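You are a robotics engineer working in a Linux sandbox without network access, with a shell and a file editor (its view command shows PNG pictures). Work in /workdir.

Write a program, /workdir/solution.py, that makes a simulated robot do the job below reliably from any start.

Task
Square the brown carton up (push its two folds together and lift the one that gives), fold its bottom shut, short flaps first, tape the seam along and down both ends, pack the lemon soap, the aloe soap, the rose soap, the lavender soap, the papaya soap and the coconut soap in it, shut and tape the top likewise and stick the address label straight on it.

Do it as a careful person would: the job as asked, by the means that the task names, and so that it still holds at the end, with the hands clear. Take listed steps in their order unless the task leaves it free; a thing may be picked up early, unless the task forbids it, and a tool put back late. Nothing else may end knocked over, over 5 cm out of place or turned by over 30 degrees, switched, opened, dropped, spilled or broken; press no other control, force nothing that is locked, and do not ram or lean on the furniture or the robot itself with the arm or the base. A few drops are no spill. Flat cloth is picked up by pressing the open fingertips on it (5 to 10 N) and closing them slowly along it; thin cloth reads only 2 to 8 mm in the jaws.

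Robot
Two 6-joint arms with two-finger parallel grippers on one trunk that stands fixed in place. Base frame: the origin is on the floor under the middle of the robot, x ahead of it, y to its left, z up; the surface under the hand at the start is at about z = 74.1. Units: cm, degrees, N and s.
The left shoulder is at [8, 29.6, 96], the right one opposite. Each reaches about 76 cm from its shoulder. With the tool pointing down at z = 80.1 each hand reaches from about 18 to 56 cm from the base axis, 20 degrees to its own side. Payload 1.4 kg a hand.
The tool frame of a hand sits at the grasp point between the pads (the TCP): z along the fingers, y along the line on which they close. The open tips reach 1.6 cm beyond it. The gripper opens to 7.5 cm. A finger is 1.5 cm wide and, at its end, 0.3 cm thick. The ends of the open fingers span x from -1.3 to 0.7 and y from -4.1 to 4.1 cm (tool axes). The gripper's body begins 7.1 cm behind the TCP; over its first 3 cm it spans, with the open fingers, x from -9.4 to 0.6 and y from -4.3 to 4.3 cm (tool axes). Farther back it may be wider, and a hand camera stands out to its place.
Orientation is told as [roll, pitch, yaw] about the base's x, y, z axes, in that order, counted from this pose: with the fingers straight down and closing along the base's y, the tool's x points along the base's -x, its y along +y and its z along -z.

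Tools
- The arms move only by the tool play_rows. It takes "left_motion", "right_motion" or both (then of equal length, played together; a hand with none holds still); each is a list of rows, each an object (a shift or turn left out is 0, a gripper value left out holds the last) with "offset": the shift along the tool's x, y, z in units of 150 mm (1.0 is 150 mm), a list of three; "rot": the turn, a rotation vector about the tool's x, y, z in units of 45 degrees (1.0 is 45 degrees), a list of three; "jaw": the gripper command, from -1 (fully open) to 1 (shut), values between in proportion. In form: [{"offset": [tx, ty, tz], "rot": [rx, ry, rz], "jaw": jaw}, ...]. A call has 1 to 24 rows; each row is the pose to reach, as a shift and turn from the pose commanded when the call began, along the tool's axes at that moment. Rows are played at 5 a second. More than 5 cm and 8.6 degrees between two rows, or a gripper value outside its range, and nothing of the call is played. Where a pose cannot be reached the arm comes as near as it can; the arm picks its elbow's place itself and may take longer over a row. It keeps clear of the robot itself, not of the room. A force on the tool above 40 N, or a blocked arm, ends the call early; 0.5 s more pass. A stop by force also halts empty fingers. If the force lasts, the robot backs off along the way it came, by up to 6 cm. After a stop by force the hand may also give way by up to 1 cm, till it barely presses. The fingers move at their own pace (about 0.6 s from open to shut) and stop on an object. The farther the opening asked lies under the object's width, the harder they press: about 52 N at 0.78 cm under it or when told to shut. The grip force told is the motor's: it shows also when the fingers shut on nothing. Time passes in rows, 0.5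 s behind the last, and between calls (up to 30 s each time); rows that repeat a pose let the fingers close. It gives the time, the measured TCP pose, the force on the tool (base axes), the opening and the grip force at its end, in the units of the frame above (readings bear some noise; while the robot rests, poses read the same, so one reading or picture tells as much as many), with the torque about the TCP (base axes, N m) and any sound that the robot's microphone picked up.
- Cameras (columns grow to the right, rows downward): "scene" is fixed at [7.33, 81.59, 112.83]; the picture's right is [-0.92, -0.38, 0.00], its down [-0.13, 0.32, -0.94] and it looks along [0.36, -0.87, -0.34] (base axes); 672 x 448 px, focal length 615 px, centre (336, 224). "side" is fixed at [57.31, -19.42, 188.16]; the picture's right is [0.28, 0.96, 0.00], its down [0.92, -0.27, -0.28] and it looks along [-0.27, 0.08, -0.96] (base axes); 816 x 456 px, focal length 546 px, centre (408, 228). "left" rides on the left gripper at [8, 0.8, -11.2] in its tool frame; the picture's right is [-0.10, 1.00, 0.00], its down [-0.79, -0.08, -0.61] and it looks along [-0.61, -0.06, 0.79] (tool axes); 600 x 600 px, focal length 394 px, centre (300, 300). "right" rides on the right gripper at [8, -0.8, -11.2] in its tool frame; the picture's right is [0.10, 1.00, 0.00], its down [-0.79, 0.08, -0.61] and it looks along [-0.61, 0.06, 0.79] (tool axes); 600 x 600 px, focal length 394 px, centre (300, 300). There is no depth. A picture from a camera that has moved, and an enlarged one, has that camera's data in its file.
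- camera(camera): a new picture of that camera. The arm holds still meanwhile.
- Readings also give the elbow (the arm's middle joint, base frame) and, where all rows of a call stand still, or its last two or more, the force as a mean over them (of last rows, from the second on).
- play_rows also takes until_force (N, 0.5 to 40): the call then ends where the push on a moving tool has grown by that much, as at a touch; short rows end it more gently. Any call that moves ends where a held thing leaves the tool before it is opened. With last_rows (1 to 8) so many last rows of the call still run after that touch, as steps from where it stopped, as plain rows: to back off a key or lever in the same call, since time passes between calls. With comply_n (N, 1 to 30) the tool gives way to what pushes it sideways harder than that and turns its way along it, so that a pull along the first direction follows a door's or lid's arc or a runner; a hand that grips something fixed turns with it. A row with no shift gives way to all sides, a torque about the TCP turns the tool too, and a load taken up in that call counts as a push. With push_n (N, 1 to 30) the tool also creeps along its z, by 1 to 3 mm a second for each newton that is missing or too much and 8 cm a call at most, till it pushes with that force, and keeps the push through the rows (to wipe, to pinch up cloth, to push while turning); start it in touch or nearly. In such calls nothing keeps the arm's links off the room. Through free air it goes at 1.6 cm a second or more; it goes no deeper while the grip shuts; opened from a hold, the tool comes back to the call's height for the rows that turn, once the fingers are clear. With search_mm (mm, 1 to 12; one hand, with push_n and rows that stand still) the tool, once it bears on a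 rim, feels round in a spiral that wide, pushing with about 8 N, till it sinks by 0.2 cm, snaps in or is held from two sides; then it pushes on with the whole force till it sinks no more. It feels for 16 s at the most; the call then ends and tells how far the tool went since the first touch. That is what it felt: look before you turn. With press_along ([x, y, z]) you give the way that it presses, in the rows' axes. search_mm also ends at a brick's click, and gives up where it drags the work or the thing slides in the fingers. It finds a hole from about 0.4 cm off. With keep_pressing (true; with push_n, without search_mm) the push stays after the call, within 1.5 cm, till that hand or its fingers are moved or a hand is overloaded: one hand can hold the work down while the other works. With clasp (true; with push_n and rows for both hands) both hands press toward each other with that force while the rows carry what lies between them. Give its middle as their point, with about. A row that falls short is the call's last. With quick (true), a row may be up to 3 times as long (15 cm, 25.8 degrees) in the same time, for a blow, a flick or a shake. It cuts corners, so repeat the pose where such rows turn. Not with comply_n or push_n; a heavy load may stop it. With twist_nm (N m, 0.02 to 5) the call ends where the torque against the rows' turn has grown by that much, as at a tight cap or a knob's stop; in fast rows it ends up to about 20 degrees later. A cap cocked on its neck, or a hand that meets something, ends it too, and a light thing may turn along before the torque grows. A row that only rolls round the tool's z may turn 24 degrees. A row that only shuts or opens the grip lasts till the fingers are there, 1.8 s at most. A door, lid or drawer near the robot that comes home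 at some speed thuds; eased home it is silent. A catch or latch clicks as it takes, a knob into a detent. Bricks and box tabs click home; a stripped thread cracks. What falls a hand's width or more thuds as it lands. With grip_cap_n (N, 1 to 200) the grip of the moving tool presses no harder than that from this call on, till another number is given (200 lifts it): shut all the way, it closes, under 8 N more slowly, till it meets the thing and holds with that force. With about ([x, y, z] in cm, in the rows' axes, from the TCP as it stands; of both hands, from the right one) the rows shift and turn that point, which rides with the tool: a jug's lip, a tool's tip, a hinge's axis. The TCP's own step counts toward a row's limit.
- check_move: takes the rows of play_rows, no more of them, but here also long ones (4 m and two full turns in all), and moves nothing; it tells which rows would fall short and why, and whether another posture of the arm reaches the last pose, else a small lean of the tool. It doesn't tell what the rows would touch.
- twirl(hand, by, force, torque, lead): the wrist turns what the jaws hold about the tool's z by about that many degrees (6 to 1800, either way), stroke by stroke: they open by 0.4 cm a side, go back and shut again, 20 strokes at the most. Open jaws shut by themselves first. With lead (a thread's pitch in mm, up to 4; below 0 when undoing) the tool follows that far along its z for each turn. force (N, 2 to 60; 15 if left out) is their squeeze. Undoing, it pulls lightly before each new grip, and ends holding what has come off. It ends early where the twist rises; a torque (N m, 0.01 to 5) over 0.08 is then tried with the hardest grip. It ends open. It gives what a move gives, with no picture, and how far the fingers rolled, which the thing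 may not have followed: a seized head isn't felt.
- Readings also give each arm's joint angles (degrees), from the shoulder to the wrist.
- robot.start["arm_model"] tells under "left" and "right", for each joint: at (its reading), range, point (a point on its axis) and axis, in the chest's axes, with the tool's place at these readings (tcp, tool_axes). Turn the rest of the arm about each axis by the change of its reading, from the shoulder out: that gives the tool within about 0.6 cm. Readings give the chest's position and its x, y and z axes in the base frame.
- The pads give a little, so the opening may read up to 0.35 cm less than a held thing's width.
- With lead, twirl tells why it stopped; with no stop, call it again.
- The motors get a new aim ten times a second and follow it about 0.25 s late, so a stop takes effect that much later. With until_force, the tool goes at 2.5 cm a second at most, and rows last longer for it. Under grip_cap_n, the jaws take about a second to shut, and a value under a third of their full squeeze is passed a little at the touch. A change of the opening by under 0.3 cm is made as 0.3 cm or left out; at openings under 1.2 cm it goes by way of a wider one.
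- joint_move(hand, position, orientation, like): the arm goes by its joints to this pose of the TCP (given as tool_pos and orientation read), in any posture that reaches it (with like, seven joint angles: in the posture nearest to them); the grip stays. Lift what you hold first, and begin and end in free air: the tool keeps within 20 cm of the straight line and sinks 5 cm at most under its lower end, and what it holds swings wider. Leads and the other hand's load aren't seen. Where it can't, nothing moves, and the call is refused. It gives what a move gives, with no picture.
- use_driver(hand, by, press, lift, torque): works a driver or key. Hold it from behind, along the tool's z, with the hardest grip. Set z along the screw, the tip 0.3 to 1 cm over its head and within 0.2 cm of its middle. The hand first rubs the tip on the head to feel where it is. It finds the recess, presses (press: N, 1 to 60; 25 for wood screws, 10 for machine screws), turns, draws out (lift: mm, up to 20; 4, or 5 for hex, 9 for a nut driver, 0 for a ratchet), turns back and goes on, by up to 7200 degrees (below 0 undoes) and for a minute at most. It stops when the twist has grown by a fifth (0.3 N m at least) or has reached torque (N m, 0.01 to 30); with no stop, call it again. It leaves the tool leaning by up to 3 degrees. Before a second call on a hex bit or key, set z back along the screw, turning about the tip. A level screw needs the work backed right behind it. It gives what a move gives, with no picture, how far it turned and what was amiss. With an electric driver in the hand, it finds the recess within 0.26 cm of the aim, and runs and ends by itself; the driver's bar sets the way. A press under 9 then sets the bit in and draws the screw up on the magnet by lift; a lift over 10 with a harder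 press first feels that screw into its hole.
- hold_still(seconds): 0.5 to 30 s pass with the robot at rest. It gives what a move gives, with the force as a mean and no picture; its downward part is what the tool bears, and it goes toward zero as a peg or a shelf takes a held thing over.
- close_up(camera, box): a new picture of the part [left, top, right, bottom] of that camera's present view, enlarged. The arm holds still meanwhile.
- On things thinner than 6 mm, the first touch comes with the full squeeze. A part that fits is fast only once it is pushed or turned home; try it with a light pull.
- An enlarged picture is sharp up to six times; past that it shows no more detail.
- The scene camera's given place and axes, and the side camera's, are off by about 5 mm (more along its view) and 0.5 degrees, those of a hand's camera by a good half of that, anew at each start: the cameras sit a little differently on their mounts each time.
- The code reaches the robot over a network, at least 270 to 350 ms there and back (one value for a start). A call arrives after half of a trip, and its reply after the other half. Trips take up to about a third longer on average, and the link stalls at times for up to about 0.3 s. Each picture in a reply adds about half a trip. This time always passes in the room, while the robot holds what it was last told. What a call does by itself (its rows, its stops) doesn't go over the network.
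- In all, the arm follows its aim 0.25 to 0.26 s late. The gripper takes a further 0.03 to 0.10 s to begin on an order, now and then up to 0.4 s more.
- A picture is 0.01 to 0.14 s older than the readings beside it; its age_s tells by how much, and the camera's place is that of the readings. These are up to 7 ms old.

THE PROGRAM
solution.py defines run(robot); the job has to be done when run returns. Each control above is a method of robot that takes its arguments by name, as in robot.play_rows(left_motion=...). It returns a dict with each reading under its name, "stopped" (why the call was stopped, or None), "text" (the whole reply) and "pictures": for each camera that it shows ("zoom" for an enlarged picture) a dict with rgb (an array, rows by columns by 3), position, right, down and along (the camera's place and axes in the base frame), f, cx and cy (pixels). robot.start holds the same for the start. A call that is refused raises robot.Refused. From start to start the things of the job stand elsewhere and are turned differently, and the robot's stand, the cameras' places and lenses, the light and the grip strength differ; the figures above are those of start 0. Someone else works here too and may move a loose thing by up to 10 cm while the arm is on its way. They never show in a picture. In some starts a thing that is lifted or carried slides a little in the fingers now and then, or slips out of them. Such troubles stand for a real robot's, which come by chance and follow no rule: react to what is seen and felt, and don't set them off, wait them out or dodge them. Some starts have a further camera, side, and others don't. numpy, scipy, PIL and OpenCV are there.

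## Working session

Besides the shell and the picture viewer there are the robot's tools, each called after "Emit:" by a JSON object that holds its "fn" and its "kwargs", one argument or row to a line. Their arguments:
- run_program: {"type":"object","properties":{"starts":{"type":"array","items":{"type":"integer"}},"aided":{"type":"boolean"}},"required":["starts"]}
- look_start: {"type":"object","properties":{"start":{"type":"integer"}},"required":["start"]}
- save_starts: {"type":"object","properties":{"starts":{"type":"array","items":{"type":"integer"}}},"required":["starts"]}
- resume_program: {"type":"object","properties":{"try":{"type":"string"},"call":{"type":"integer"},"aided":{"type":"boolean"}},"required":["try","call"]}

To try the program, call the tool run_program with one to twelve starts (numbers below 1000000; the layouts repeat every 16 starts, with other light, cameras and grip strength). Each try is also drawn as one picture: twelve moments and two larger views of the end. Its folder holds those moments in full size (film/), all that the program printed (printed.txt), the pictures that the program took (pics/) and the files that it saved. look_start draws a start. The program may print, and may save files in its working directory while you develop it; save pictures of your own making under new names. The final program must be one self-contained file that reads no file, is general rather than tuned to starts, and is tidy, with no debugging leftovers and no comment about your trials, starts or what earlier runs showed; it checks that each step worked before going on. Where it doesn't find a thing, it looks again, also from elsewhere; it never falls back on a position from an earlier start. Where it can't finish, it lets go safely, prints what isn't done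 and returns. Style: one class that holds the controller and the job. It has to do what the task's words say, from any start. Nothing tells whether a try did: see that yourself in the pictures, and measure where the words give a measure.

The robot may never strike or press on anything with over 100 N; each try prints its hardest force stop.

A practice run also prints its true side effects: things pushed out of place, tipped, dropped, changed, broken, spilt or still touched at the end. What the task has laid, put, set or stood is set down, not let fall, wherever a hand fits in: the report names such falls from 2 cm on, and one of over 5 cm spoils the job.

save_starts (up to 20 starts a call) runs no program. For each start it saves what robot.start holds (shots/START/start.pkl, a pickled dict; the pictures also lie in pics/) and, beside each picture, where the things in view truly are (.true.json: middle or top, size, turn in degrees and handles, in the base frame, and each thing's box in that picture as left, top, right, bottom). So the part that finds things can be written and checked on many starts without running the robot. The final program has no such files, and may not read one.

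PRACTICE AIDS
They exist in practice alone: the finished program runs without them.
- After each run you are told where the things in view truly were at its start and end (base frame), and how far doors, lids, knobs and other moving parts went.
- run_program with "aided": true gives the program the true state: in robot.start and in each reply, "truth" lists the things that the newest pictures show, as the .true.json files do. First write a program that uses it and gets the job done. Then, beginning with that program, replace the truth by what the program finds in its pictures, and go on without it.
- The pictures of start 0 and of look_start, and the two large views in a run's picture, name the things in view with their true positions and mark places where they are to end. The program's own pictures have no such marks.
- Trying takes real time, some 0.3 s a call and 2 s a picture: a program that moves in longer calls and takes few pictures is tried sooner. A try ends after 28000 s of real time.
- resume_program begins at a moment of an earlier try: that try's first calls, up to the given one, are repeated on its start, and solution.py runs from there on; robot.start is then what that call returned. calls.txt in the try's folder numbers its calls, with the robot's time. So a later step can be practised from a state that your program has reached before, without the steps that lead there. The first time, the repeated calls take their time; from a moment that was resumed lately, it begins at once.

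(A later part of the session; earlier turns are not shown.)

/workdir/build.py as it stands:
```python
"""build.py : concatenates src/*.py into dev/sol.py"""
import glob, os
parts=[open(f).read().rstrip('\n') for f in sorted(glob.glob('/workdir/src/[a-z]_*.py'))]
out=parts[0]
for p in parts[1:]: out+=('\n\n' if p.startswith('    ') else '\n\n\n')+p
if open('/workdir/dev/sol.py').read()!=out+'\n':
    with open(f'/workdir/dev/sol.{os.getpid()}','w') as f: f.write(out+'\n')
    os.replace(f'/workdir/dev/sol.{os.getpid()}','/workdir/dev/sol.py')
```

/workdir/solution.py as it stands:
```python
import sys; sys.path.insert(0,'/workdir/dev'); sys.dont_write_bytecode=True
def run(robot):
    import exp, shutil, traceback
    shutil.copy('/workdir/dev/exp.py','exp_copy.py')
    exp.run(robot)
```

Emit:
{"fn": "run_program", "kwargs": {
  "starts": [95,83,96,97,98,99,100,101,102,103],
  "aided": true
}}

```text
start 95: the program ran to its end; ended at 2287 s after 1014 calls; force stops 0; side effects: none; picture: runs/090_start95/film.png
truly, at the start (base frame, cm): brown carton middle [44.2, 7.4, 75.4], turned -94.0 degrees; lemon soap middle [38.8, 31.3, 77.6], turned -26.0 degrees; brown carton inside top [39.7, 7.6, 83.5], turned -94.0 degrees; aloe soap middle [46.4, 27.6, 77.6], turned -26.0 degrees; rose soap middle [43.1, 40.0, 77.6], turned -26.0 degrees; lavender soap middle [50.7, 36.2, 77.6], turned -26.0 degrees; papaya soap middle [47.4, 48.6, 77.6], turned -26.0 degrees; coconut soap middle [55.0, 44.8, 77.6], turned -26.0 degrees; address label middle [50.4, -50.9, 83.8], turned -83.0 degrees; brown carton back bottom flap middle [34.1, -8.0, 76.3], turned to 0.0 degrees (shut 90.0, open 0.0); brown carton front bottom flap middle [35.0, 7.9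, 75.4], turned to 0.0 degrees (shut 90.0, open 0.0); brown carton left bottom flap middle [35.6, 10.9, 76.0], turned to 0.0 degrees (shut 90.0, open 0.0); brown carton right bottom flap middle [34.3, -11.1, 75.6], turned to -0.0 degrees (shut 90.0, open 0.0); brown carton back wall middle [43.2, -8.6, 76.3], turned to 178.0 degrees (shut 90.0, open 0.0); brown carton left wall middle [44.4, 10.4, 76.0], turned to 2.0 degrees (shut 90.0, open 0.0); brown carton right wall middle [43.0, -11.6, 75.6], turned to 2.0 degrees (shut 90.0, open 0.0)
truly, at the end (base frame, cm): brown carton middle [46.3, -2.7, 80.4], turned -48.0 degrees; lemon soap middle [46.6, -10.0, 77.3], turned -139.0 degrees; brown carton inside top [40.3, -8.2, 76.0], turned -48.0 degrees; aloe soap middle [42.1, -14.5, 77.3], turned -136.0 degrees; rose soap middle [41.1, -4.5, 77.2], turned -139.0 degrees; lavender soap middle [36.0, -8.6, 77.3], turned -141.0 degrees; papaya soap middle [44.4, -7.4, 80.1], turned -137.0 degrees; coconut soap middle [39.4, -11.9, 80.1], turned -139.0 degrees; address label middle [37.5, -10.7, 85.7], turned 42.0 degrees; brown carton back top flap middle [37.2, -11.0, 85.5], turned to 90.2 degrees (shut 90.0, open 0.0); brown carton back wall middle [34.2, -13.7, 80.4], turned to 90.0 degrees (shut 90.0, open 0.0); brown carton right top flap middle [45.1, -13.5, 85.1], turned to 89.9 degrees (shut 90.0, open 0.0); red tape gun middle [46.3, -37.3, 79.2], turned 8.0 degrees; soap board middle [46.7, 37.6, 75.7], turned -26.0 degrees; brown carton right wall middle [47.8, -16.5, 80.4], turned to 90.0 degrees (shut 90.0, open 0.0); brown carton left top flap middle [35.5, -3.0, 85.1], turned to 89.9 degrees (shut 90.0, open 0.0)
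truly, parts that move: brown carton back bottom flap turns from 90 (shut) to 0 (open) degrees: 0 at the start, -9.4 to 90.4 on the way, 90 at the end; brown carton front bottom flap turns from 90 (shut) to 0 (open) degrees: 0 at the start, 0 to 90.4 on the way, 90 at the end; brown carton left bottom flap turns from 90 (shut) to 0 (open) degrees: 0 at the start, -1.1 to 156.1 on the way, 89.7 at the end; brown carton right bottom flap turns from 90 (shut) to 0 (open) degrees: -0 at the start, -1.4 to 151.9 on the way, 89.7 at the end; brown carton back wall turns from 90 (shut) to 0 (open) degrees: 178 at the start, 45 to 178 on the way, 90 at the end; brown carton left wall turns from 90 (shut) to 0 (open) degrees: 2 at the start, 2 to 135 on the way, 90 at the end; brown carton right wall turns from 90 (shut) to 0 (open) degrees: 2 at the start, 2 to 135 on the way, 90 at the end; brown carton left top flap turns from 90 (shut) to 0 (open) degrees: 0 at the start, -0.1 to 141.2 on the way, 89.9 at the end

start 83: the program did not end by itself; ended at 98 s after 61 calls; force stops 0; side effects: none; picture: runs/090_start83/film.png
truly, at the start (base frame, cm): lemon soap middle [63.7, 38.4, 77.2], turned 95.0 degrees; brown carton inside top [38.8, 11.2, 83.0], turned -99.0 degrees; aloe soap middle [62.9, 47.3, 77.2], turned 95.0 degrees; rose soap middle [53.7, 37.4, 77.2], turned 95.0 degrees; lavender soap middle [52.9, 46.4, 77.2], turned 95.0 degrees; papaya soap middle [43.7, 36.5, 77.2], turned 95.0 degrees; coconut soap middle [42.9, 45.5, 77.2], turned 95.0 degrees; address label middle [51.0, -40.3, 83.2], turned -88.0 degrees; brown carton back bottom flap middle [31.8, -3.9, 75.7], turned to 0.0 degrees (shut 90.0, open 0.0); brown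 carton right bottom flap middle [31.8, -7.0, 75.1], turned to -0.0 degrees (shut 90.0, open 0.0); brown carton back wall middle [40.9, -5.3, 75.7], turned to 178.0 degrees (shut 90.0, open 0.0); brown carton front bottom flap middle [34.2, 11.9, 74.8], turned to 0.0 degrees (shut 90.0, open 0.0); brown carton left bottom flap middle [35.1, 14.8, 75.5], turned to 0.0 degrees (shut 90.0, open 0.0); brown carton right wall middle [40.4, -8.3, 75.1], turned to 2.0 degrees (shut 90.0, open 0.0); brown carton left wall middle [43.7, 13.5, 75.5], turned to 2.0 degrees (shut 90.0, open 0.0); brown carton back top flap middle [49.9, -6.7, 75.7], turned to 0.0 degrees (shut 90.0, open 0.0)
truly, at the end (base frame, cm): lemon soap middle [63.7, 38.4, 77.2], turned 95.0 degrees; brown carton inside top [38.8, 11.2, 83.0], turned -99.0 degrees; aloe soap middle [62.9, 47.3, 77.2], turned 95.0 degrees; rose soap middle [53.7, 37.4, 77.2], turned 95.0 degrees; lavender soap middle [52.9, 46.4, 77.2], turned 95.0 degrees; papaya soap middle [43.7, 36.5, 77.2], turned 95.0 degrees; coconut soap middle [42.9, 45.5, 77.2], turned 95.0 degrees; address label middle [51.0, -40.3, 83.2], turned -88.0 degrees; label feeder middle [53.6, -40.2, 79.5], turned -88.0 degrees; packing tool board middle [49.2, -33.9, 75.2], turned -88.0 degrees; soap board middle [53.9, 42.0, 75.1], turned 95.0 degrees; red tape gun middle [48.8, -26.4, 78.6], turned 2.0 degrees
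truly, parts that move: brown carton back bottom flap turns from 90 (shut) to 0 (open) degrees: 0 at the start, 0 to 0 on the way, 0 at the end; brown carton right bottom flap turns from 90 (shut) to 0 (open) degrees: -0 at the start, -0 to -0 on the way, -0 at the end; brown carton back wall turns from 90 (shut) to 0 (open) degrees: 178 at the start, 178 to 178 on the way, 178 at the end; brown carton front bottom flap turns from 90 (shut) to 0 (open) degrees: 0 at the start, 0 to 0 on the way, 0 at the end; brown carton left bottom flap turns from 90 (shut) to 0 (open) degrees: 0 at the start, 0 to 0 on the way, 0 at the end; brown carton right wall turns from 90 (shut) to 0 (open) degrees: 2 at the start, 2 to 2 on the way, 2 at the end; brown carton left wall turns from 90 (shut) to 0 (open) degrees: 2 at the start, 2 to 2 on the way, 2 at the end; brown carton back top flap turns from 90 (shut) to 0 (open) degrees: 0 at the start, 0 to 0 on the way, 0 at the end

start 96: the program ran to its end; ended at 2285 s after 1006 calls; force stops 0; side effects: none; picture: runs/090_start96/film.png
truly, at the start (base frame, cm): brown carton middle [34.5, -7.9, 74.3], turned -96.0 degrees; lemon soap middle [43.6, 34.5, 76.6], turned 170.0 degrees; brown carton inside top [30.0, -7.5, 82.4], turned -96.0 degrees; aloe soap middle [35.3, 36.0, 76.6], turned 170.0 degrees; rose soap middle [41.8, 24.1, 76.6], turned 170.0 degrees; lavender soap middle [33.5, 25.5, 76.6], turned 170.0 degrees; papaya soap middle [40.0, 13.7, 76.6], turned 170.0 degrees; coconut soap middle [31.7, 15.1, 76.6], turned 170.0 degrees; address label middle [43.1, -58.7, 82.7], turned -84.0 degrees; soap board middle [37.7, 25.4, 74.6], turned 170.0 degrees; brown carton left bottom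 flap middle [26.1, -4.1, 74.9], turned to 0.0 degrees (shut 90.0, open 0.0); brown carton front bottom flap middle [25.4, -7.0, 74.3], turned to 0.0 degrees (shut 90.0, open 0.0); brown carton left wall middle [34.8, -5.0, 74.9], turned to 2.0 degrees (shut 90.0, open 0.0); brown carton back bottom flap middle [23.7, -22.9, 75.2], turned to 0.0 degrees (shut 90.0, open 0.0); brown carton left top flap middle [43.5, -5.9, 74.9], turned to 0.0 degrees (shut 90.0, open 0.0); brown carton front top flap middle [43.5, -8.9, 74.3], turned to 0.0 degrees (shut 90.0, open 0.0)
truly, at the end (base frame, cm): brown carton middle [46.2, -4.2, 79.3], turned -50.0 degrees; lemon soap middle [46.5, -12.3, 76.2], turned 40.0 degrees; brown carton inside top [39.9, -9.5, 74.9], turned -50.0 degrees; aloe soap middle [41.9, -15.8, 76.2], turned 40.0 degrees; rose soap middle [42.2, -6.8, 76.1], turned 39.0 degrees; lavender soap middle [36.2, -9.3, 76.2], turned 38.0 degrees; papaya soap middle [44.2, -9.5, 79.1], turned -140.0 degrees; coconut soap middle [39.2, -12.9, 79.1], turned -140.0 degrees; address label middle [37.3, -12.2, 84.6], turned 40.0 degrees; brown carton back top flap middle [36.8, -12.1, 84.4], turned to 90.2 degrees (shut 90.0, open 0.0); brown carton back wall middle [33.6, -14.7, 79.3], turned to 90.1 degrees (shut 90.0, open 0.0); soap board middle [37.7, 25.4, 74.6], turned 170.0 degrees; brown carton right top flap middle [44.5, -14.9, 84.0], turned to 89.9 degrees (shut 90.0, open 0.0); red tape gun middle [39.3, -45.1, 78.1], turned 5.0 degrees; brown carton right wall middle [47.1, -18.1, 79.3], turned to 89.9 degrees (shut 90.0, open 0.0); brown carton front top flap middle [43.1, -6.8, 84.4], turned to 90.2 degrees (shut 90.0, open 0.0)
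truly, parts that move: brown carton left bottom flap turns from 90 (shut) to 0 (open) degrees: 0 at the start, -2.1 to 158.3 on the way, 89.7 at the end; brown carton front bottom flap turns from 90 (shut) to 0 (open) degrees: 0 at the start, 0 to 90.6 on the way, 90 at the end; brown carton left wall turns from 90 (shut) to 0 (open) degrees: 2 at the start, 2 to 135 on the way, 89.9 at the end; brown carton back bottom flap turns from 90 (shut) to 0 (open) degrees: 0 at the start, -16.6 to 90.4 on the way, 90 at the end; brown carton left top flap turns from 90 (shut) to 0 (open) degrees: 0 at the start, -1.6 to 140.5 on the way, 89.9 at the end; brown carton front top flap turns from 90 (shut) to 0 (open) degrees: 0 at the start, -0.4 to 90.3 on the way, 90.2 at the end; brown carton back wall turns from 90 (shut) to 0 (open) degrees: 178 at the start, 45 to 178 on the way, 90.1 at the end; brown carton back top flap turns from 90 (shut) to 0 (open) degrees: 0 at the start, -1.2 to 90.3 on the way, 90.2 at the end

start 97: the program ran to its end; ended at 2317 s after 1012 calls; force stops 0; side effects: none; picture: runs/090_start97/film.png
truly, at the start (base frame, cm): brown carton middle [48.4, -2.2, 75.5], turned -97.0 degrees; lemon soap middle [60.5, 26.4, 77.8], turned 79.0 degrees; brown carton inside top [44.0, -1.7, 83.7], turned -97.0 degrees; aloe soap middle [62.3, 35.5, 77.8], turned 79.0 degrees; rose soap middle [50.5, 28.4, 77.8], turned 79.0 degrees; lavender soap middle [52.3, 37.5, 77.8], turned 79.0 degrees; papaya soap middle [40.5, 30.5, 77.8], turned 79.0 degrees; coconut soap middle [42.4, 39.5, 77.8], turned 79.0 degrees; address label middle [48.8, -55.4, 83.9], turned -89.0 degrees; brown carton left bottom flap middle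 [40.1, 1.8, 76.2], turned to 0.0 degrees (shut 90.0, open 0.0); brown carton front bottom flap middle [39.4, -1.1, 75.5], turned to 0.0 degrees (shut 90.0, open 0.0); brown carton back bottom flap middle [37.4, -17.0, 76.4], turned to 0.0 degrees (shut 90.0, open 0.0); brown carton left wall middle [48.8, 0.8, 76.2], turned to 2.0 degrees (shut 90.0, open 0.0); brown carton right bottom flap middle [37.4, -20.0, 75.8], turned to -0.0 degrees (shut 90.0, open 0.0); brown carton back wall middle [46.5, -18.1, 76.4], turned to 178.0 degrees (shut 90.0, open 0.0); brown carton right wall middle [46.1, -21.1, 75.8], turned to 2.0 degrees (shut 90.0, open 0.0)
truly, at the end (base frame, cm): brown carton middle [47.4, -3.1, 80.6], turned -46.0 degrees; lemon soap middle [48.3, -10.8, 77.5], turned 39.0 degrees; brown carton inside top [41.5, -8.8, 76.1], turned -46.0 degrees; aloe soap middle [43.5, -14.9, 77.5], turned 42.0 degrees; rose soap middle [42.2, -5.2, 77.4], turned 48.0 degrees; lavender soap middle [37.5, -9.1, 77.5], turned 42.0 degrees; papaya soap middle [45.8, -8.2, 80.4], turned 42.0 degrees; coconut soap middle [41.0, -12.0, 80.4], turned 42.0 degrees; address label middle [38.5, -11.4, 85.8], turned 43.0 degrees; brown carton back top flap middle [38.5, -11.7, 85.6], turned to 90.2 degrees (shut 90.0, open 0.0); brown carton back wall middle [35.6, -14.5, 80.6], turned to 90.2 degrees (shut 90.0, open 0.0); brown carton right top flap middle [46.4, -13.9, 85.2], turned to 89.9 degrees (shut 90.0, open 0.0); red tape gun middle [46.1, -41.6, 79.3], turned 2.0 degrees; brown carton right wall middle [49.2, -16.9, 80.6], turned to 89.8 degrees (shut 90.0, open 0.0); brown carton left top flap middle [36.5, -3.7, 85.2], turned to 89.9 degrees (shut 90.0, open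 0.0); soap board middle [52.0, 32.9, 75.8], turned 79.0 degrees
truly, parts that move: brown carton left bottom flap turns from 90 (shut) to 0 (open) degrees: 0 at the start, -2.4 to 160.1 on the way, 89.7 at the end; brown carton front bottom flap turns from 90 (shut) to 0 (open) degrees: 0 at the start, -0.3 to 90.5 on the way, 90 at the end; brown carton back bottom flap turns from 90 (shut) to 0 (open) degrees: 0 at the start, -6.5 to 90.4 on the way, 90 at the end; brown carton left wall turns from 90 (shut) to 0 (open) degrees: 2 at the start, 2 to 135 on the way, 89.8 at the end; brown carton right bottom flap turns from 90 (shut) to 0 (open) degrees: -0 at the start, -1.3 to 155 on the way, 89.7 at the end; brown carton back wall turns from 90 (shut) to 0 (open) degrees: 178 at the start, 45 to 178 on the way, 90.2 at the end; brown carton right wall turns from 90 (shut) to 0 (open) degrees: 2 at the start, 2 to 135 on the way, 89.8 at the end; brown carton back top flap turns from 90 (shut) to 0 (open) degrees: 0 at the start, -3.1 to 90.3 on the way, 90.2 at the end
pack: the fingers missed the lavender

start 98: the program ran to its end; ended at 2482 s after 1088 calls; force stops 0; side effects: none; picture: runs/090_start98/film.png
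truly, at the start (base frame, cm): brown carton middle [36.7, 3.6, 75.1], turned -76.0 degrees; lemon soap middle [55.4, 43.3, 77.6], turned 154.0 degrees; brown carton inside top [32.4, 2.5, 83.3], turned -76.0 degrees; aloe soap middle [47.7, 47.1, 77.6], turned 154.0 degrees; rose soap middle [51.0, 34.2, 77.6], turned 154.0 degrees; lavender soap middle [43.3, 38.0, 77.6], turned 154.0 degrees; papaya soap middle [46.5, 25.2, 77.6], turned 154.0 degrees; coconut soap middle [38.8, 28.9, 77.6], turned 154.0 degrees; address label middle [41.7, -47.0, 83.6], turned -92.0 degrees; brown carton left bottom flap middle [27.5, 4.4, 75.8], turned to 0.0 degrees (shut 90.0, open 0.0); brown carton front bottom flap middle [27.9, 1.4, 75.1], turned to 0.0 degrees (shut 90.0, open 0.0); brown carton left wall middle [36.0, 6.6, 75.8], turned to 2.0 degrees (shut 90.0, open 0.0); brown carton back bottom flap middle [31.8, -14.1, 76.1], turned to 0.0 degrees (shut 90.0, open 0.0); brown carton back wall middle [40.7, -11.8, 76.1], turned to 178.0 degrees (shut 90.0, open 0.0); brown carton left top flap middle [44.5, 8.7, 75.8], turned to 0.0 degrees (shut 90.0, open 0.0); brown carton front top flap middle [45.6, 5.9, 75.1], turned to 0.0 degrees (shut 90.0, open 0.0)
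truly, at the end (base frame, cm): brown carton middle [46.5, -3.1, 80.2], turned -49.0 degrees; lemon soap middle [46.8, -10.7, 77.1], turned 40.0 degrees; brown carton inside top [40.3, -8.5, 75.7], turned -49.0 degrees; aloe soap middle [41.6, -14.5, 77.1], turned 38.0 degrees; rose soap middle [41.6, -5.3, 77.0], turned 41.0 degrees; lavender soap middle [36.5, -8.8, 77.1], turned 38.0 degrees; papaya soap middle [44.5, -7.4, 80.1], turned 39.0 degrees; coconut soap middle [39.5, -11.7, 80.1], turned 37.0 degrees; address label middle [37.4, -10.8, 85.5], turned 40.0 degrees; red tape gun middle [39.1, -32.8, 78.9], turned -1.0 degrees; brown carton back top flap middle [37.1, -11.0, 85.2], turned to 90.2 degrees (shut 90.0, open 0.0); brown carton back wall middle [34.0, -13.6, 80.2], turned to 89.3 degrees (shut 90.0, open 0.0); brown carton right top flap middle [44.9, -13.7, 84.9], turned to 89.9 degrees (shut 90.0, open 0.0); packing tool board middle [40.4, -40.5, 75.5], turned -92.0 degrees; label feeder middle [44.3, -47.0, 79.8], turned -92.0 degrees; brown carton right wall middle [47.5, -16.9, 80.2], turned to 90.7 degrees (shut 90.0, open 0.0)
truly, parts that move: brown carton left bottom flap turns from 90 (shut) to 0 (open) degrees: 0 at the start, -1.8 to 158.4 on the way, 89.7 at the end; brown carton front bottom flap turns from 90 (shut) to 0 (open) degrees: 0 at the start, -0.6 to 90.5 on the way, 90 at the end; brown carton left wall turns from 90 (shut) to 0 (open) degrees: 2 at the start, 2 to 135 on the way, 90.7 at the end; brown carton back bottom flap turns from 90 (shut) to 0 (open) degrees: 0 at the start, -13.7 to 90.5 on the way, 90 at the end; brown carton back wall turns from 90 (shut) to 0 (open) degrees: 178 at the start, 45 to 178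 on the way, 89.3 at the end; brown carton left top flap turns from 90 (shut) to 0 (open) degrees: 0 at the start, -0.6 to 168.6 on the way, 101.9 at the end; brown carton front top flap turns from 90 (shut) to 0 (open) degrees: 0 at the start, -0.2 to 90.3 on the way, 90.2 at the end; brown carton back top flap turns from 90 (shut) to 0 (open) degrees: 0 at the start, -3.2 to 90.3 on the way, 90.2 at the end
pack: the fingers don't get down round the lemon
pack: the fingers don't get down round the lemon

start 99: the program ran to its end; ended at 2314 s after 1025 calls; force stops 0; side effects: none; picture: runs/090_start99/film.png
truly, at the start (base frame, cm): brown carton middle [43.3, 10.5, 74.8], turned -99.0 degrees; lemon soap middle [63.7, 38.3, 77.2], turned 95.0 degrees; brown carton inside top [38.8, 11.2, 83.0], turned -99.0 degrees; aloe soap middle [62.9, 47.3, 77.2], turned 95.0 degrees; rose soap middle [53.7, 37.4, 77.2], turned 95.0 degrees; lavender soap middle [52.9, 46.4, 77.2], turned 95.0 degrees; papaya soap middle [43.7, 36.5, 77.2], turned 95.0 degrees; coconut soap middle [42.9, 45.5, 77.2], turned 95.0 degrees; address label middle [51.0, -40.3, 83.2], turned -88.0 degrees; brown carton back bottom flap middle [31.8, -3.9, 75.7], turned to 0.0 degrees (shut 90.0, open 0.0); brown carton right bottom flap middle [31.8, -7.0, 75.1], turned to -0.0 degrees (shut 90.0, open 0.0); brown carton front bottom flap middle [34.2, 11.9, 74.8], turned to 0.0 degrees (shut 90.0, open 0.0); brown carton left bottom flap middle [35.1, 14.8, 75.5], turned to 0.0 degrees (shut 90.0, open 0.0); brown carton back wall middle [40.9, -5.3, 75.7], turned to 178.0 degrees (shut 90.0, open 0.0); brown carton left wall middle [43.7, 13.5, 75.5], turned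 to 2.0 degrees (shut 90.0, open 0.0); brown carton back top flap middle [49.9, -6.7, 75.7], turned to 0.0 degrees (shut 90.0, open 0.0)
truly, at the end (base frame, cm): brown carton middle [48.0, 3.2, 79.8], turned -42.0 degrees; lemon soap middle [49.3, -4.2, 76.9], turned 46.0 degrees; aloe soap middle [45.0, -8.9, 76.9], turned 47.0 degrees; rose soap middle [42.9, 0.6, 76.8], turned 48.0 degrees; lavender soap middle [37.7, -3.4, 76.9], turned 45.0 degrees; papaya soap middle [46.8, -1.7, 80.1], turned 47.0 degrees; coconut soap middle [42.2, -6.0, 80.1], turned 47.0 degrees; address label middle [39.8, -5.6, 85.2], turned 49.0 degrees; brown carton back wall middle [37.2, -9.1, 79.8], turned to 90.2 degrees (shut 90.0, open 0.0); brown carton back top flap middle [39.8, -6.0, 84.9], turned to 90.2 degrees (shut 90.0, open 0.0); red tape gun middle [49.5, -26.5, 78.6], turned 1.0 degrees; packing tool board middle [49.2, -33.9, 75.2], turned -88.0 degrees; label feeder middle [53.6, -40.2, 79.5], turned -88.0 degrees; brown carton right top flap middle [47.9, -7.7, 84.5], turned to 89.9 degrees (shut 90.0, open 0.0); brown carton left wall middle [34.2, 4.5, 79.8], turned to 89.8 degrees (shut 90.0, open 0.0); brown carton left top flap middle [37.2, 1.8, 84.5], turned to 89.9 degrees (shut 90.0, open 0.0)
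truly, parts that move: brown carton back bottom flap turns from 90 (shut) to 0 (open) degrees: 0 at the start, -15.4 to 90.5 on the way, 90 at the end; brown carton right bottom flap turns from 90 (shut) to 0 (open) degrees: -0 at the start, -1.8 to 160.1 on the way, 89.7 at the end; brown carton front bottom flap turns from 90 (shut) to 0 (open) degrees: 0 at the start, 0 to 90.6 on the way, 90 at the end; brown carton left bottom flap turns from 90 (shut) to 0 (open) degrees: 0 at the start, -1.1 to 165.1 on the way, 89.7 at the end; brown carton back wall turns from 90 (shut) to 0 (open) degrees: 178 at the start, 45 to 178 on the way, 90.2 at the end; brown carton left wall turns from 90 (shut) to 0 (open) degrees: 2 at the start, 2 to 135 on the way, 89.8 at the end; brown carton back top flap turns from 90 (shut) to 0 (open) degrees: 0 at the start, -2.8 to 90.3 on the way, 90.2 at the end; brown carton left top flap turns from 90 (shut) to 0 (open) degrees: 0 at the start, -0.9 to 136.8 on the way, 89.9 at the end
pack: the fingers missed the coconut

start 100: the program ran to its end; ended at 1329 s after 523 calls; force stops 0; side effects: none; picture: runs/090_start100/film.png
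truly, at the start (base frame, cm): brown carton middle [34.0, 3.4, 75.4], turned -122.0 degrees; lemon soap middle [50.3, 28.7, 77.8], turned 75.0 degrees; brown carton inside top [30.2, 5.7, 83.6], turned -122.0 degrees; aloe soap middle [52.7, 37.4, 77.8], turned 75.0 degrees; rose soap middle [40.3, 31.4, 77.8], turned 75.0 degrees; lavender soap middle [42.6, 40.1, 77.8], turned 75.0 degrees; papaya soap middle [30.2, 34.1, 77.8], turned 75.0 degrees; coconut soap middle [32.6, 42.8, 77.8], turned 75.0 degrees; address label middle [46.1, -50.8, 83.8], turned -84.0 degrees; brown carton back wall middle [25.6, -10.2, 76.3], turned to 178.0 degrees (shut 90.0, open 0.0); brown carton back bottom flap middle [17.8, -5.4, 76.3], turned to 0.0 degrees (shut 90.0, open 0.0); brown carton left wall middle [35.6, 6.0, 76.1], turned to 2.0 degrees (shut 90.0, open 0.0); brown carton front bottom flap middle [26.3, 8.2, 75.4], turned to 0.0 degrees (shut 90.0, open 0.0); brown carton left bottom flap middle [28.2, 10.6, 76.1], turned to 0.0 degrees (shut 90.0, open 0.0); brown carton back top flap middle [33.4, -15.0, 76.3], turned to 0.0 degrees (shut 90.0, open 0.0); brown carton front top flap middle [41.8, -1.4, 75.4], turned to 0.0 degrees (shut 90.0, open 0.0)
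truly, at the end (base frame, cm): brown carton middle [33.2, -23.3, 88.4], turned -42.0 degrees; lemon soap middle [50.3, 28.7, 77.8], turned 75.0 degrees; brown carton inside top [38.6, -17.2, 92.8], turned -42.0 degrees; aloe soap middle [52.7, 37.4, 77.8], turned 75.0 degrees; rose soap middle [40.3, 31.4, 77.8], turned 75.0 degrees; lavender soap middle [42.6, 40.1, 77.8], turned 75.0 degrees; papaya soap middle [30.2, 34.1, 77.8], turned 75.0 degrees; coconut soap middle [32.6, 42.8, 77.8], turned 75.0 degrees; address label middle [46.1, -50.8, 83.8], turned -84.0 degrees; brown carton front bottom flap middle [35.9, -20.3, 93.4], turned to 90.3 degrees (shut 90.0, open 0.0); brown carton right bottom flap middle [43.9, -21.9, 92.8], turned to 93.0 degrees (shut 90.0, open 0.0); brown carton left bottom flap middle [33.3, -12.4, 92.6], turned to 96.0 degrees (shut 90.0, open 0.0); brown carton back bottom flap middle [41.3, -14.1, 93.4], turned to 90.5 degrees (shut 90.0, open 0.0); brown carton right wall middle [46.9, -24.6, 88.4], turned to 90.2 degrees (shut 90.0, open 0.0); brown carton front top flap middle [33.2, -23.3, 79.2], turned to 0.4 degrees (shut 90.0, open 0.0); red tape gun middle [37.3, -40.6, 79.2], turned 32.0 degrees
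truly, parts that move: brown carton back wall turns from 90 (shut) to 0 (open) degrees: 178 at the start, 45 to 178 on the way, 89.8 at the end; brown carton back bottom flap turns from 90 (shut) to 0 (open) degrees: 0 at the start, -10.6 to 90.6 on the way, 90.5 at the end; brown carton left wall turns from 90 (shut) to 0 (open) degrees: 2 at the start, 2 to 135 on the way, 90.2 at the end; brown carton front bottom flap turns from 90 (shut) to 0 (open) degrees: 0 at the start, 0 to 90.6 on the way, 90.3 at the end; brown carton left bottom flap turns from 90 (shut) to 0 (open) degrees: 0 at the start, 0 to 157.7 on the way, 96 at the end; brown carton back top flap turns from 90 (shut) to 0 (open) degrees: 0 at the start, 0 to 1.3 on the way, 1.3 at the end; brown carton front top flap turns from 90 (shut) to 0 (open) degrees: 0 at the start, 0 to 1.8 on the way, 0.4 at the end; brown carton left top flap turns from 90 (shut) to 0 (open) degrees: 0 at the start, -0.6 to 0 on the way, -0.6 at the end
tape: the roller has left its track
drag: something holds the hand up
drag: something holds the hand up
drag: the carton has moved
drag: something holds the hand up
drag: the carton has moved
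drag: something holds the hand up
drag: something holds the hand up
drag: the carton has moved
Stopped: drag keeps failing. Not done: the bottom, the lemon soap, the aloe soap, the rose soap, the lavender soap, the papaya soap, the coconut soap, the top, the label.

start 101: the program ran to its end; ended at 2489 s after 1077 calls; force stops 0; side effects: none; picture: runs/090_start101/film.png
truly, at the start (base frame, cm): brown carton middle [44.4, -14.1, 75.0], turned -109.0 degrees; lemon soap middle [59.7, 28.3, 77.4], turned -178.0 degrees; brown carton inside top [40.2, -12.6, 83.2], turned -109.0 degrees; aloe soap middle [50.2, 28.0, 77.4], turned -178.0 degrees; rose soap middle [60.0, 18.2, 77.4], turned -178.0 degrees; lavender soap middle [50.5, 17.9, 77.4], turned -178.0 degrees; papaya soap middle [60.3, 8.2, 77.4], turned -178.0 degrees; coconut soap middle [50.8, 7.9, 77.4], turned -178.0 degrees; address label middle [45.0, -67.9, 83.4], turned -80.0 degrees; brown carton left bottom flap middle [37.2, -8.3, 75.7], turned to 0.0 degrees (shut 90.0, open 0.0); brown carton front bottom flap middle [35.8, -11.0, 75.0], turned to 0.0 degrees (shut 90.0, open 0.0); brown carton back bottom flap middle [30.5, -26.1, 75.9], turned to 0.0 degrees (shut 90.0, open 0.0); brown carton left wall middle [45.4, -11.2, 75.7], turned to 2.0 degrees (shut 90.0, open 0.0); brown carton right bottom flap middle [29.8, -29.1, 75.3], turned to -0.0 degrees (shut 90.0, open 0.0); brown carton back wall middle [39.1, -29.2, 75.9], turned to 178.0 degrees (shut 90.0, open 0.0); brown carton right wall middle [38.1, -32.0, 75.3], turned to 2.0 degrees (shut 90.0, open 0.0)
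truly, at the end (base frame, cm): brown carton middle [47.9, -3.1, 80.1], turned -47.0 degrees; lemon soap middle [49.1, -11.3, 77.0], turned -138.0 degrees; aloe soap middle [43.7, -14.7, 77.0], turned 41.0 degrees; rose soap middle [44.1, -6.0, 76.8], turned 44.0 degrees; lavender soap middle [37.7, -9.0, 76.9], turned -139.0 degrees; papaya soap middle [45.7, -7.7, 79.8], turned -138.0 degrees; coconut soap middle [41.6, -11.7, 79.8], turned 41.0 degrees; address label middle [38.7, -10.7, 85.3], turned 42.0 degrees; brown carton back top flap middle [38.8, -11.4, 85.1], turned to 90.1 degrees (shut 90.0, open 0.0); brown carton back wall middle [35.9, -14.2, 80.1], turned to 90.0 degrees (shut 90.0, open 0.0); brown carton right top flap middle [46.7, -13.8, 84.7], turned to 89.9 degrees (shut 90.0, open 0.0); brown carton right wall middle [49.5, -16.8, 80.1], turned to 90.0 degrees (shut 90.0, open 0.0); red tape gun middle [40.3, -54.0, 78.8], turned 9.0 degrees; brown carton left top flap middle [37.0, -3.4, 84.7], turned to 89.9 degrees (shut 90.0, open 0.0); brown carton front top flap middle [44.9, -5.8, 85.1], turned to 90.2 degrees (shut 90.0, open 0.0); brown carton back bottom flap middle [38.8, -11.4, 75.0], turned to 90.0 degrees (shut 90.0, open 0.0)
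truly, parts that move: brown carton left bottom flap turns from 90 (shut) to 0 (open) degrees: 0 at the start, -1.1 to 163.9 on the way, 89.7 at the end; brown carton front bottom flap turns from 90 (shut) to 0 (open) degrees: 0 at the start, 0 to 90.5 on the way, 90 at the end; brown carton back bottom flap turns from 90 (shut) to 0 (open) degrees: 0 at the start, -8.2 to 90.4 on the way, 90 at the end; brown carton left wall turns from 90 (shut) to 0 (open) degrees: 2 at the start, 2 to 135 on the way, 90 at the end; brown carton right bottom flap turns from 90 (shut) to 0 (open) degrees: -0 at the start, -2.4 to 154 on the way, 89.7 at the end; brown carton back wall turns from 90 (shut) to 0 (open) degrees: 178 at the start, 45 to 178 on the way, 90 at the end; brown carton right wall turns from 90 (shut) to 0 (open) degrees: 2 at the start, 2 to 135 on the way, 90 at the end; brown carton left top flap turns from 90 (shut) to 0 (open) degrees: 0 at the start, -1.5 to 140.5 on the way, 89.9 at the end
pack: the fingers don't get down round the lemon

start 102: the simulator could not run this start; take another

start 103: the simulator could not run this start; take another
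```

```bash
cd /workdir && cat final.py && ls runs | tail -15 && cat runs/090_start83/printed.txt | tail -20 && wc -l src/*.py
```

```text
"""final.py [OUT] : dev/sol.py without the dev lines"""
import re, sys
exec(open('/workdir/build.py').read())
lines=[l for l in open('/workdir/dev/sol.py') if not re.match(r"\s*self\.(log|shot|sought|fitted|gun_log)\(",l)]
open(sys.argv[1] if len(sys.argv)>1 else '/workdir/solution.py','w').write(''.join(lines))
089_start82
089_start83
089_start86
089_start91
089_start95
090_start100
090_start101
090_start102
090_start103
090_start83
090_start95
090_start96
090_start97
090_start98
090_start99
   146 src/a_geometry.py
   128 src/b_arm.py
   130 src/c_things.py
   300 src/d_sight.py
   271 src/e_control.py
   196 src/f_look.py
   196 src/g_square.py
   152 src/h_flaps.py
   138 src/i_tape.py
    53 src/j_turn.py
    98 src/k_soaps.py
    87 src/l_label.py
   117 src/m_job.py
  2012 total
```

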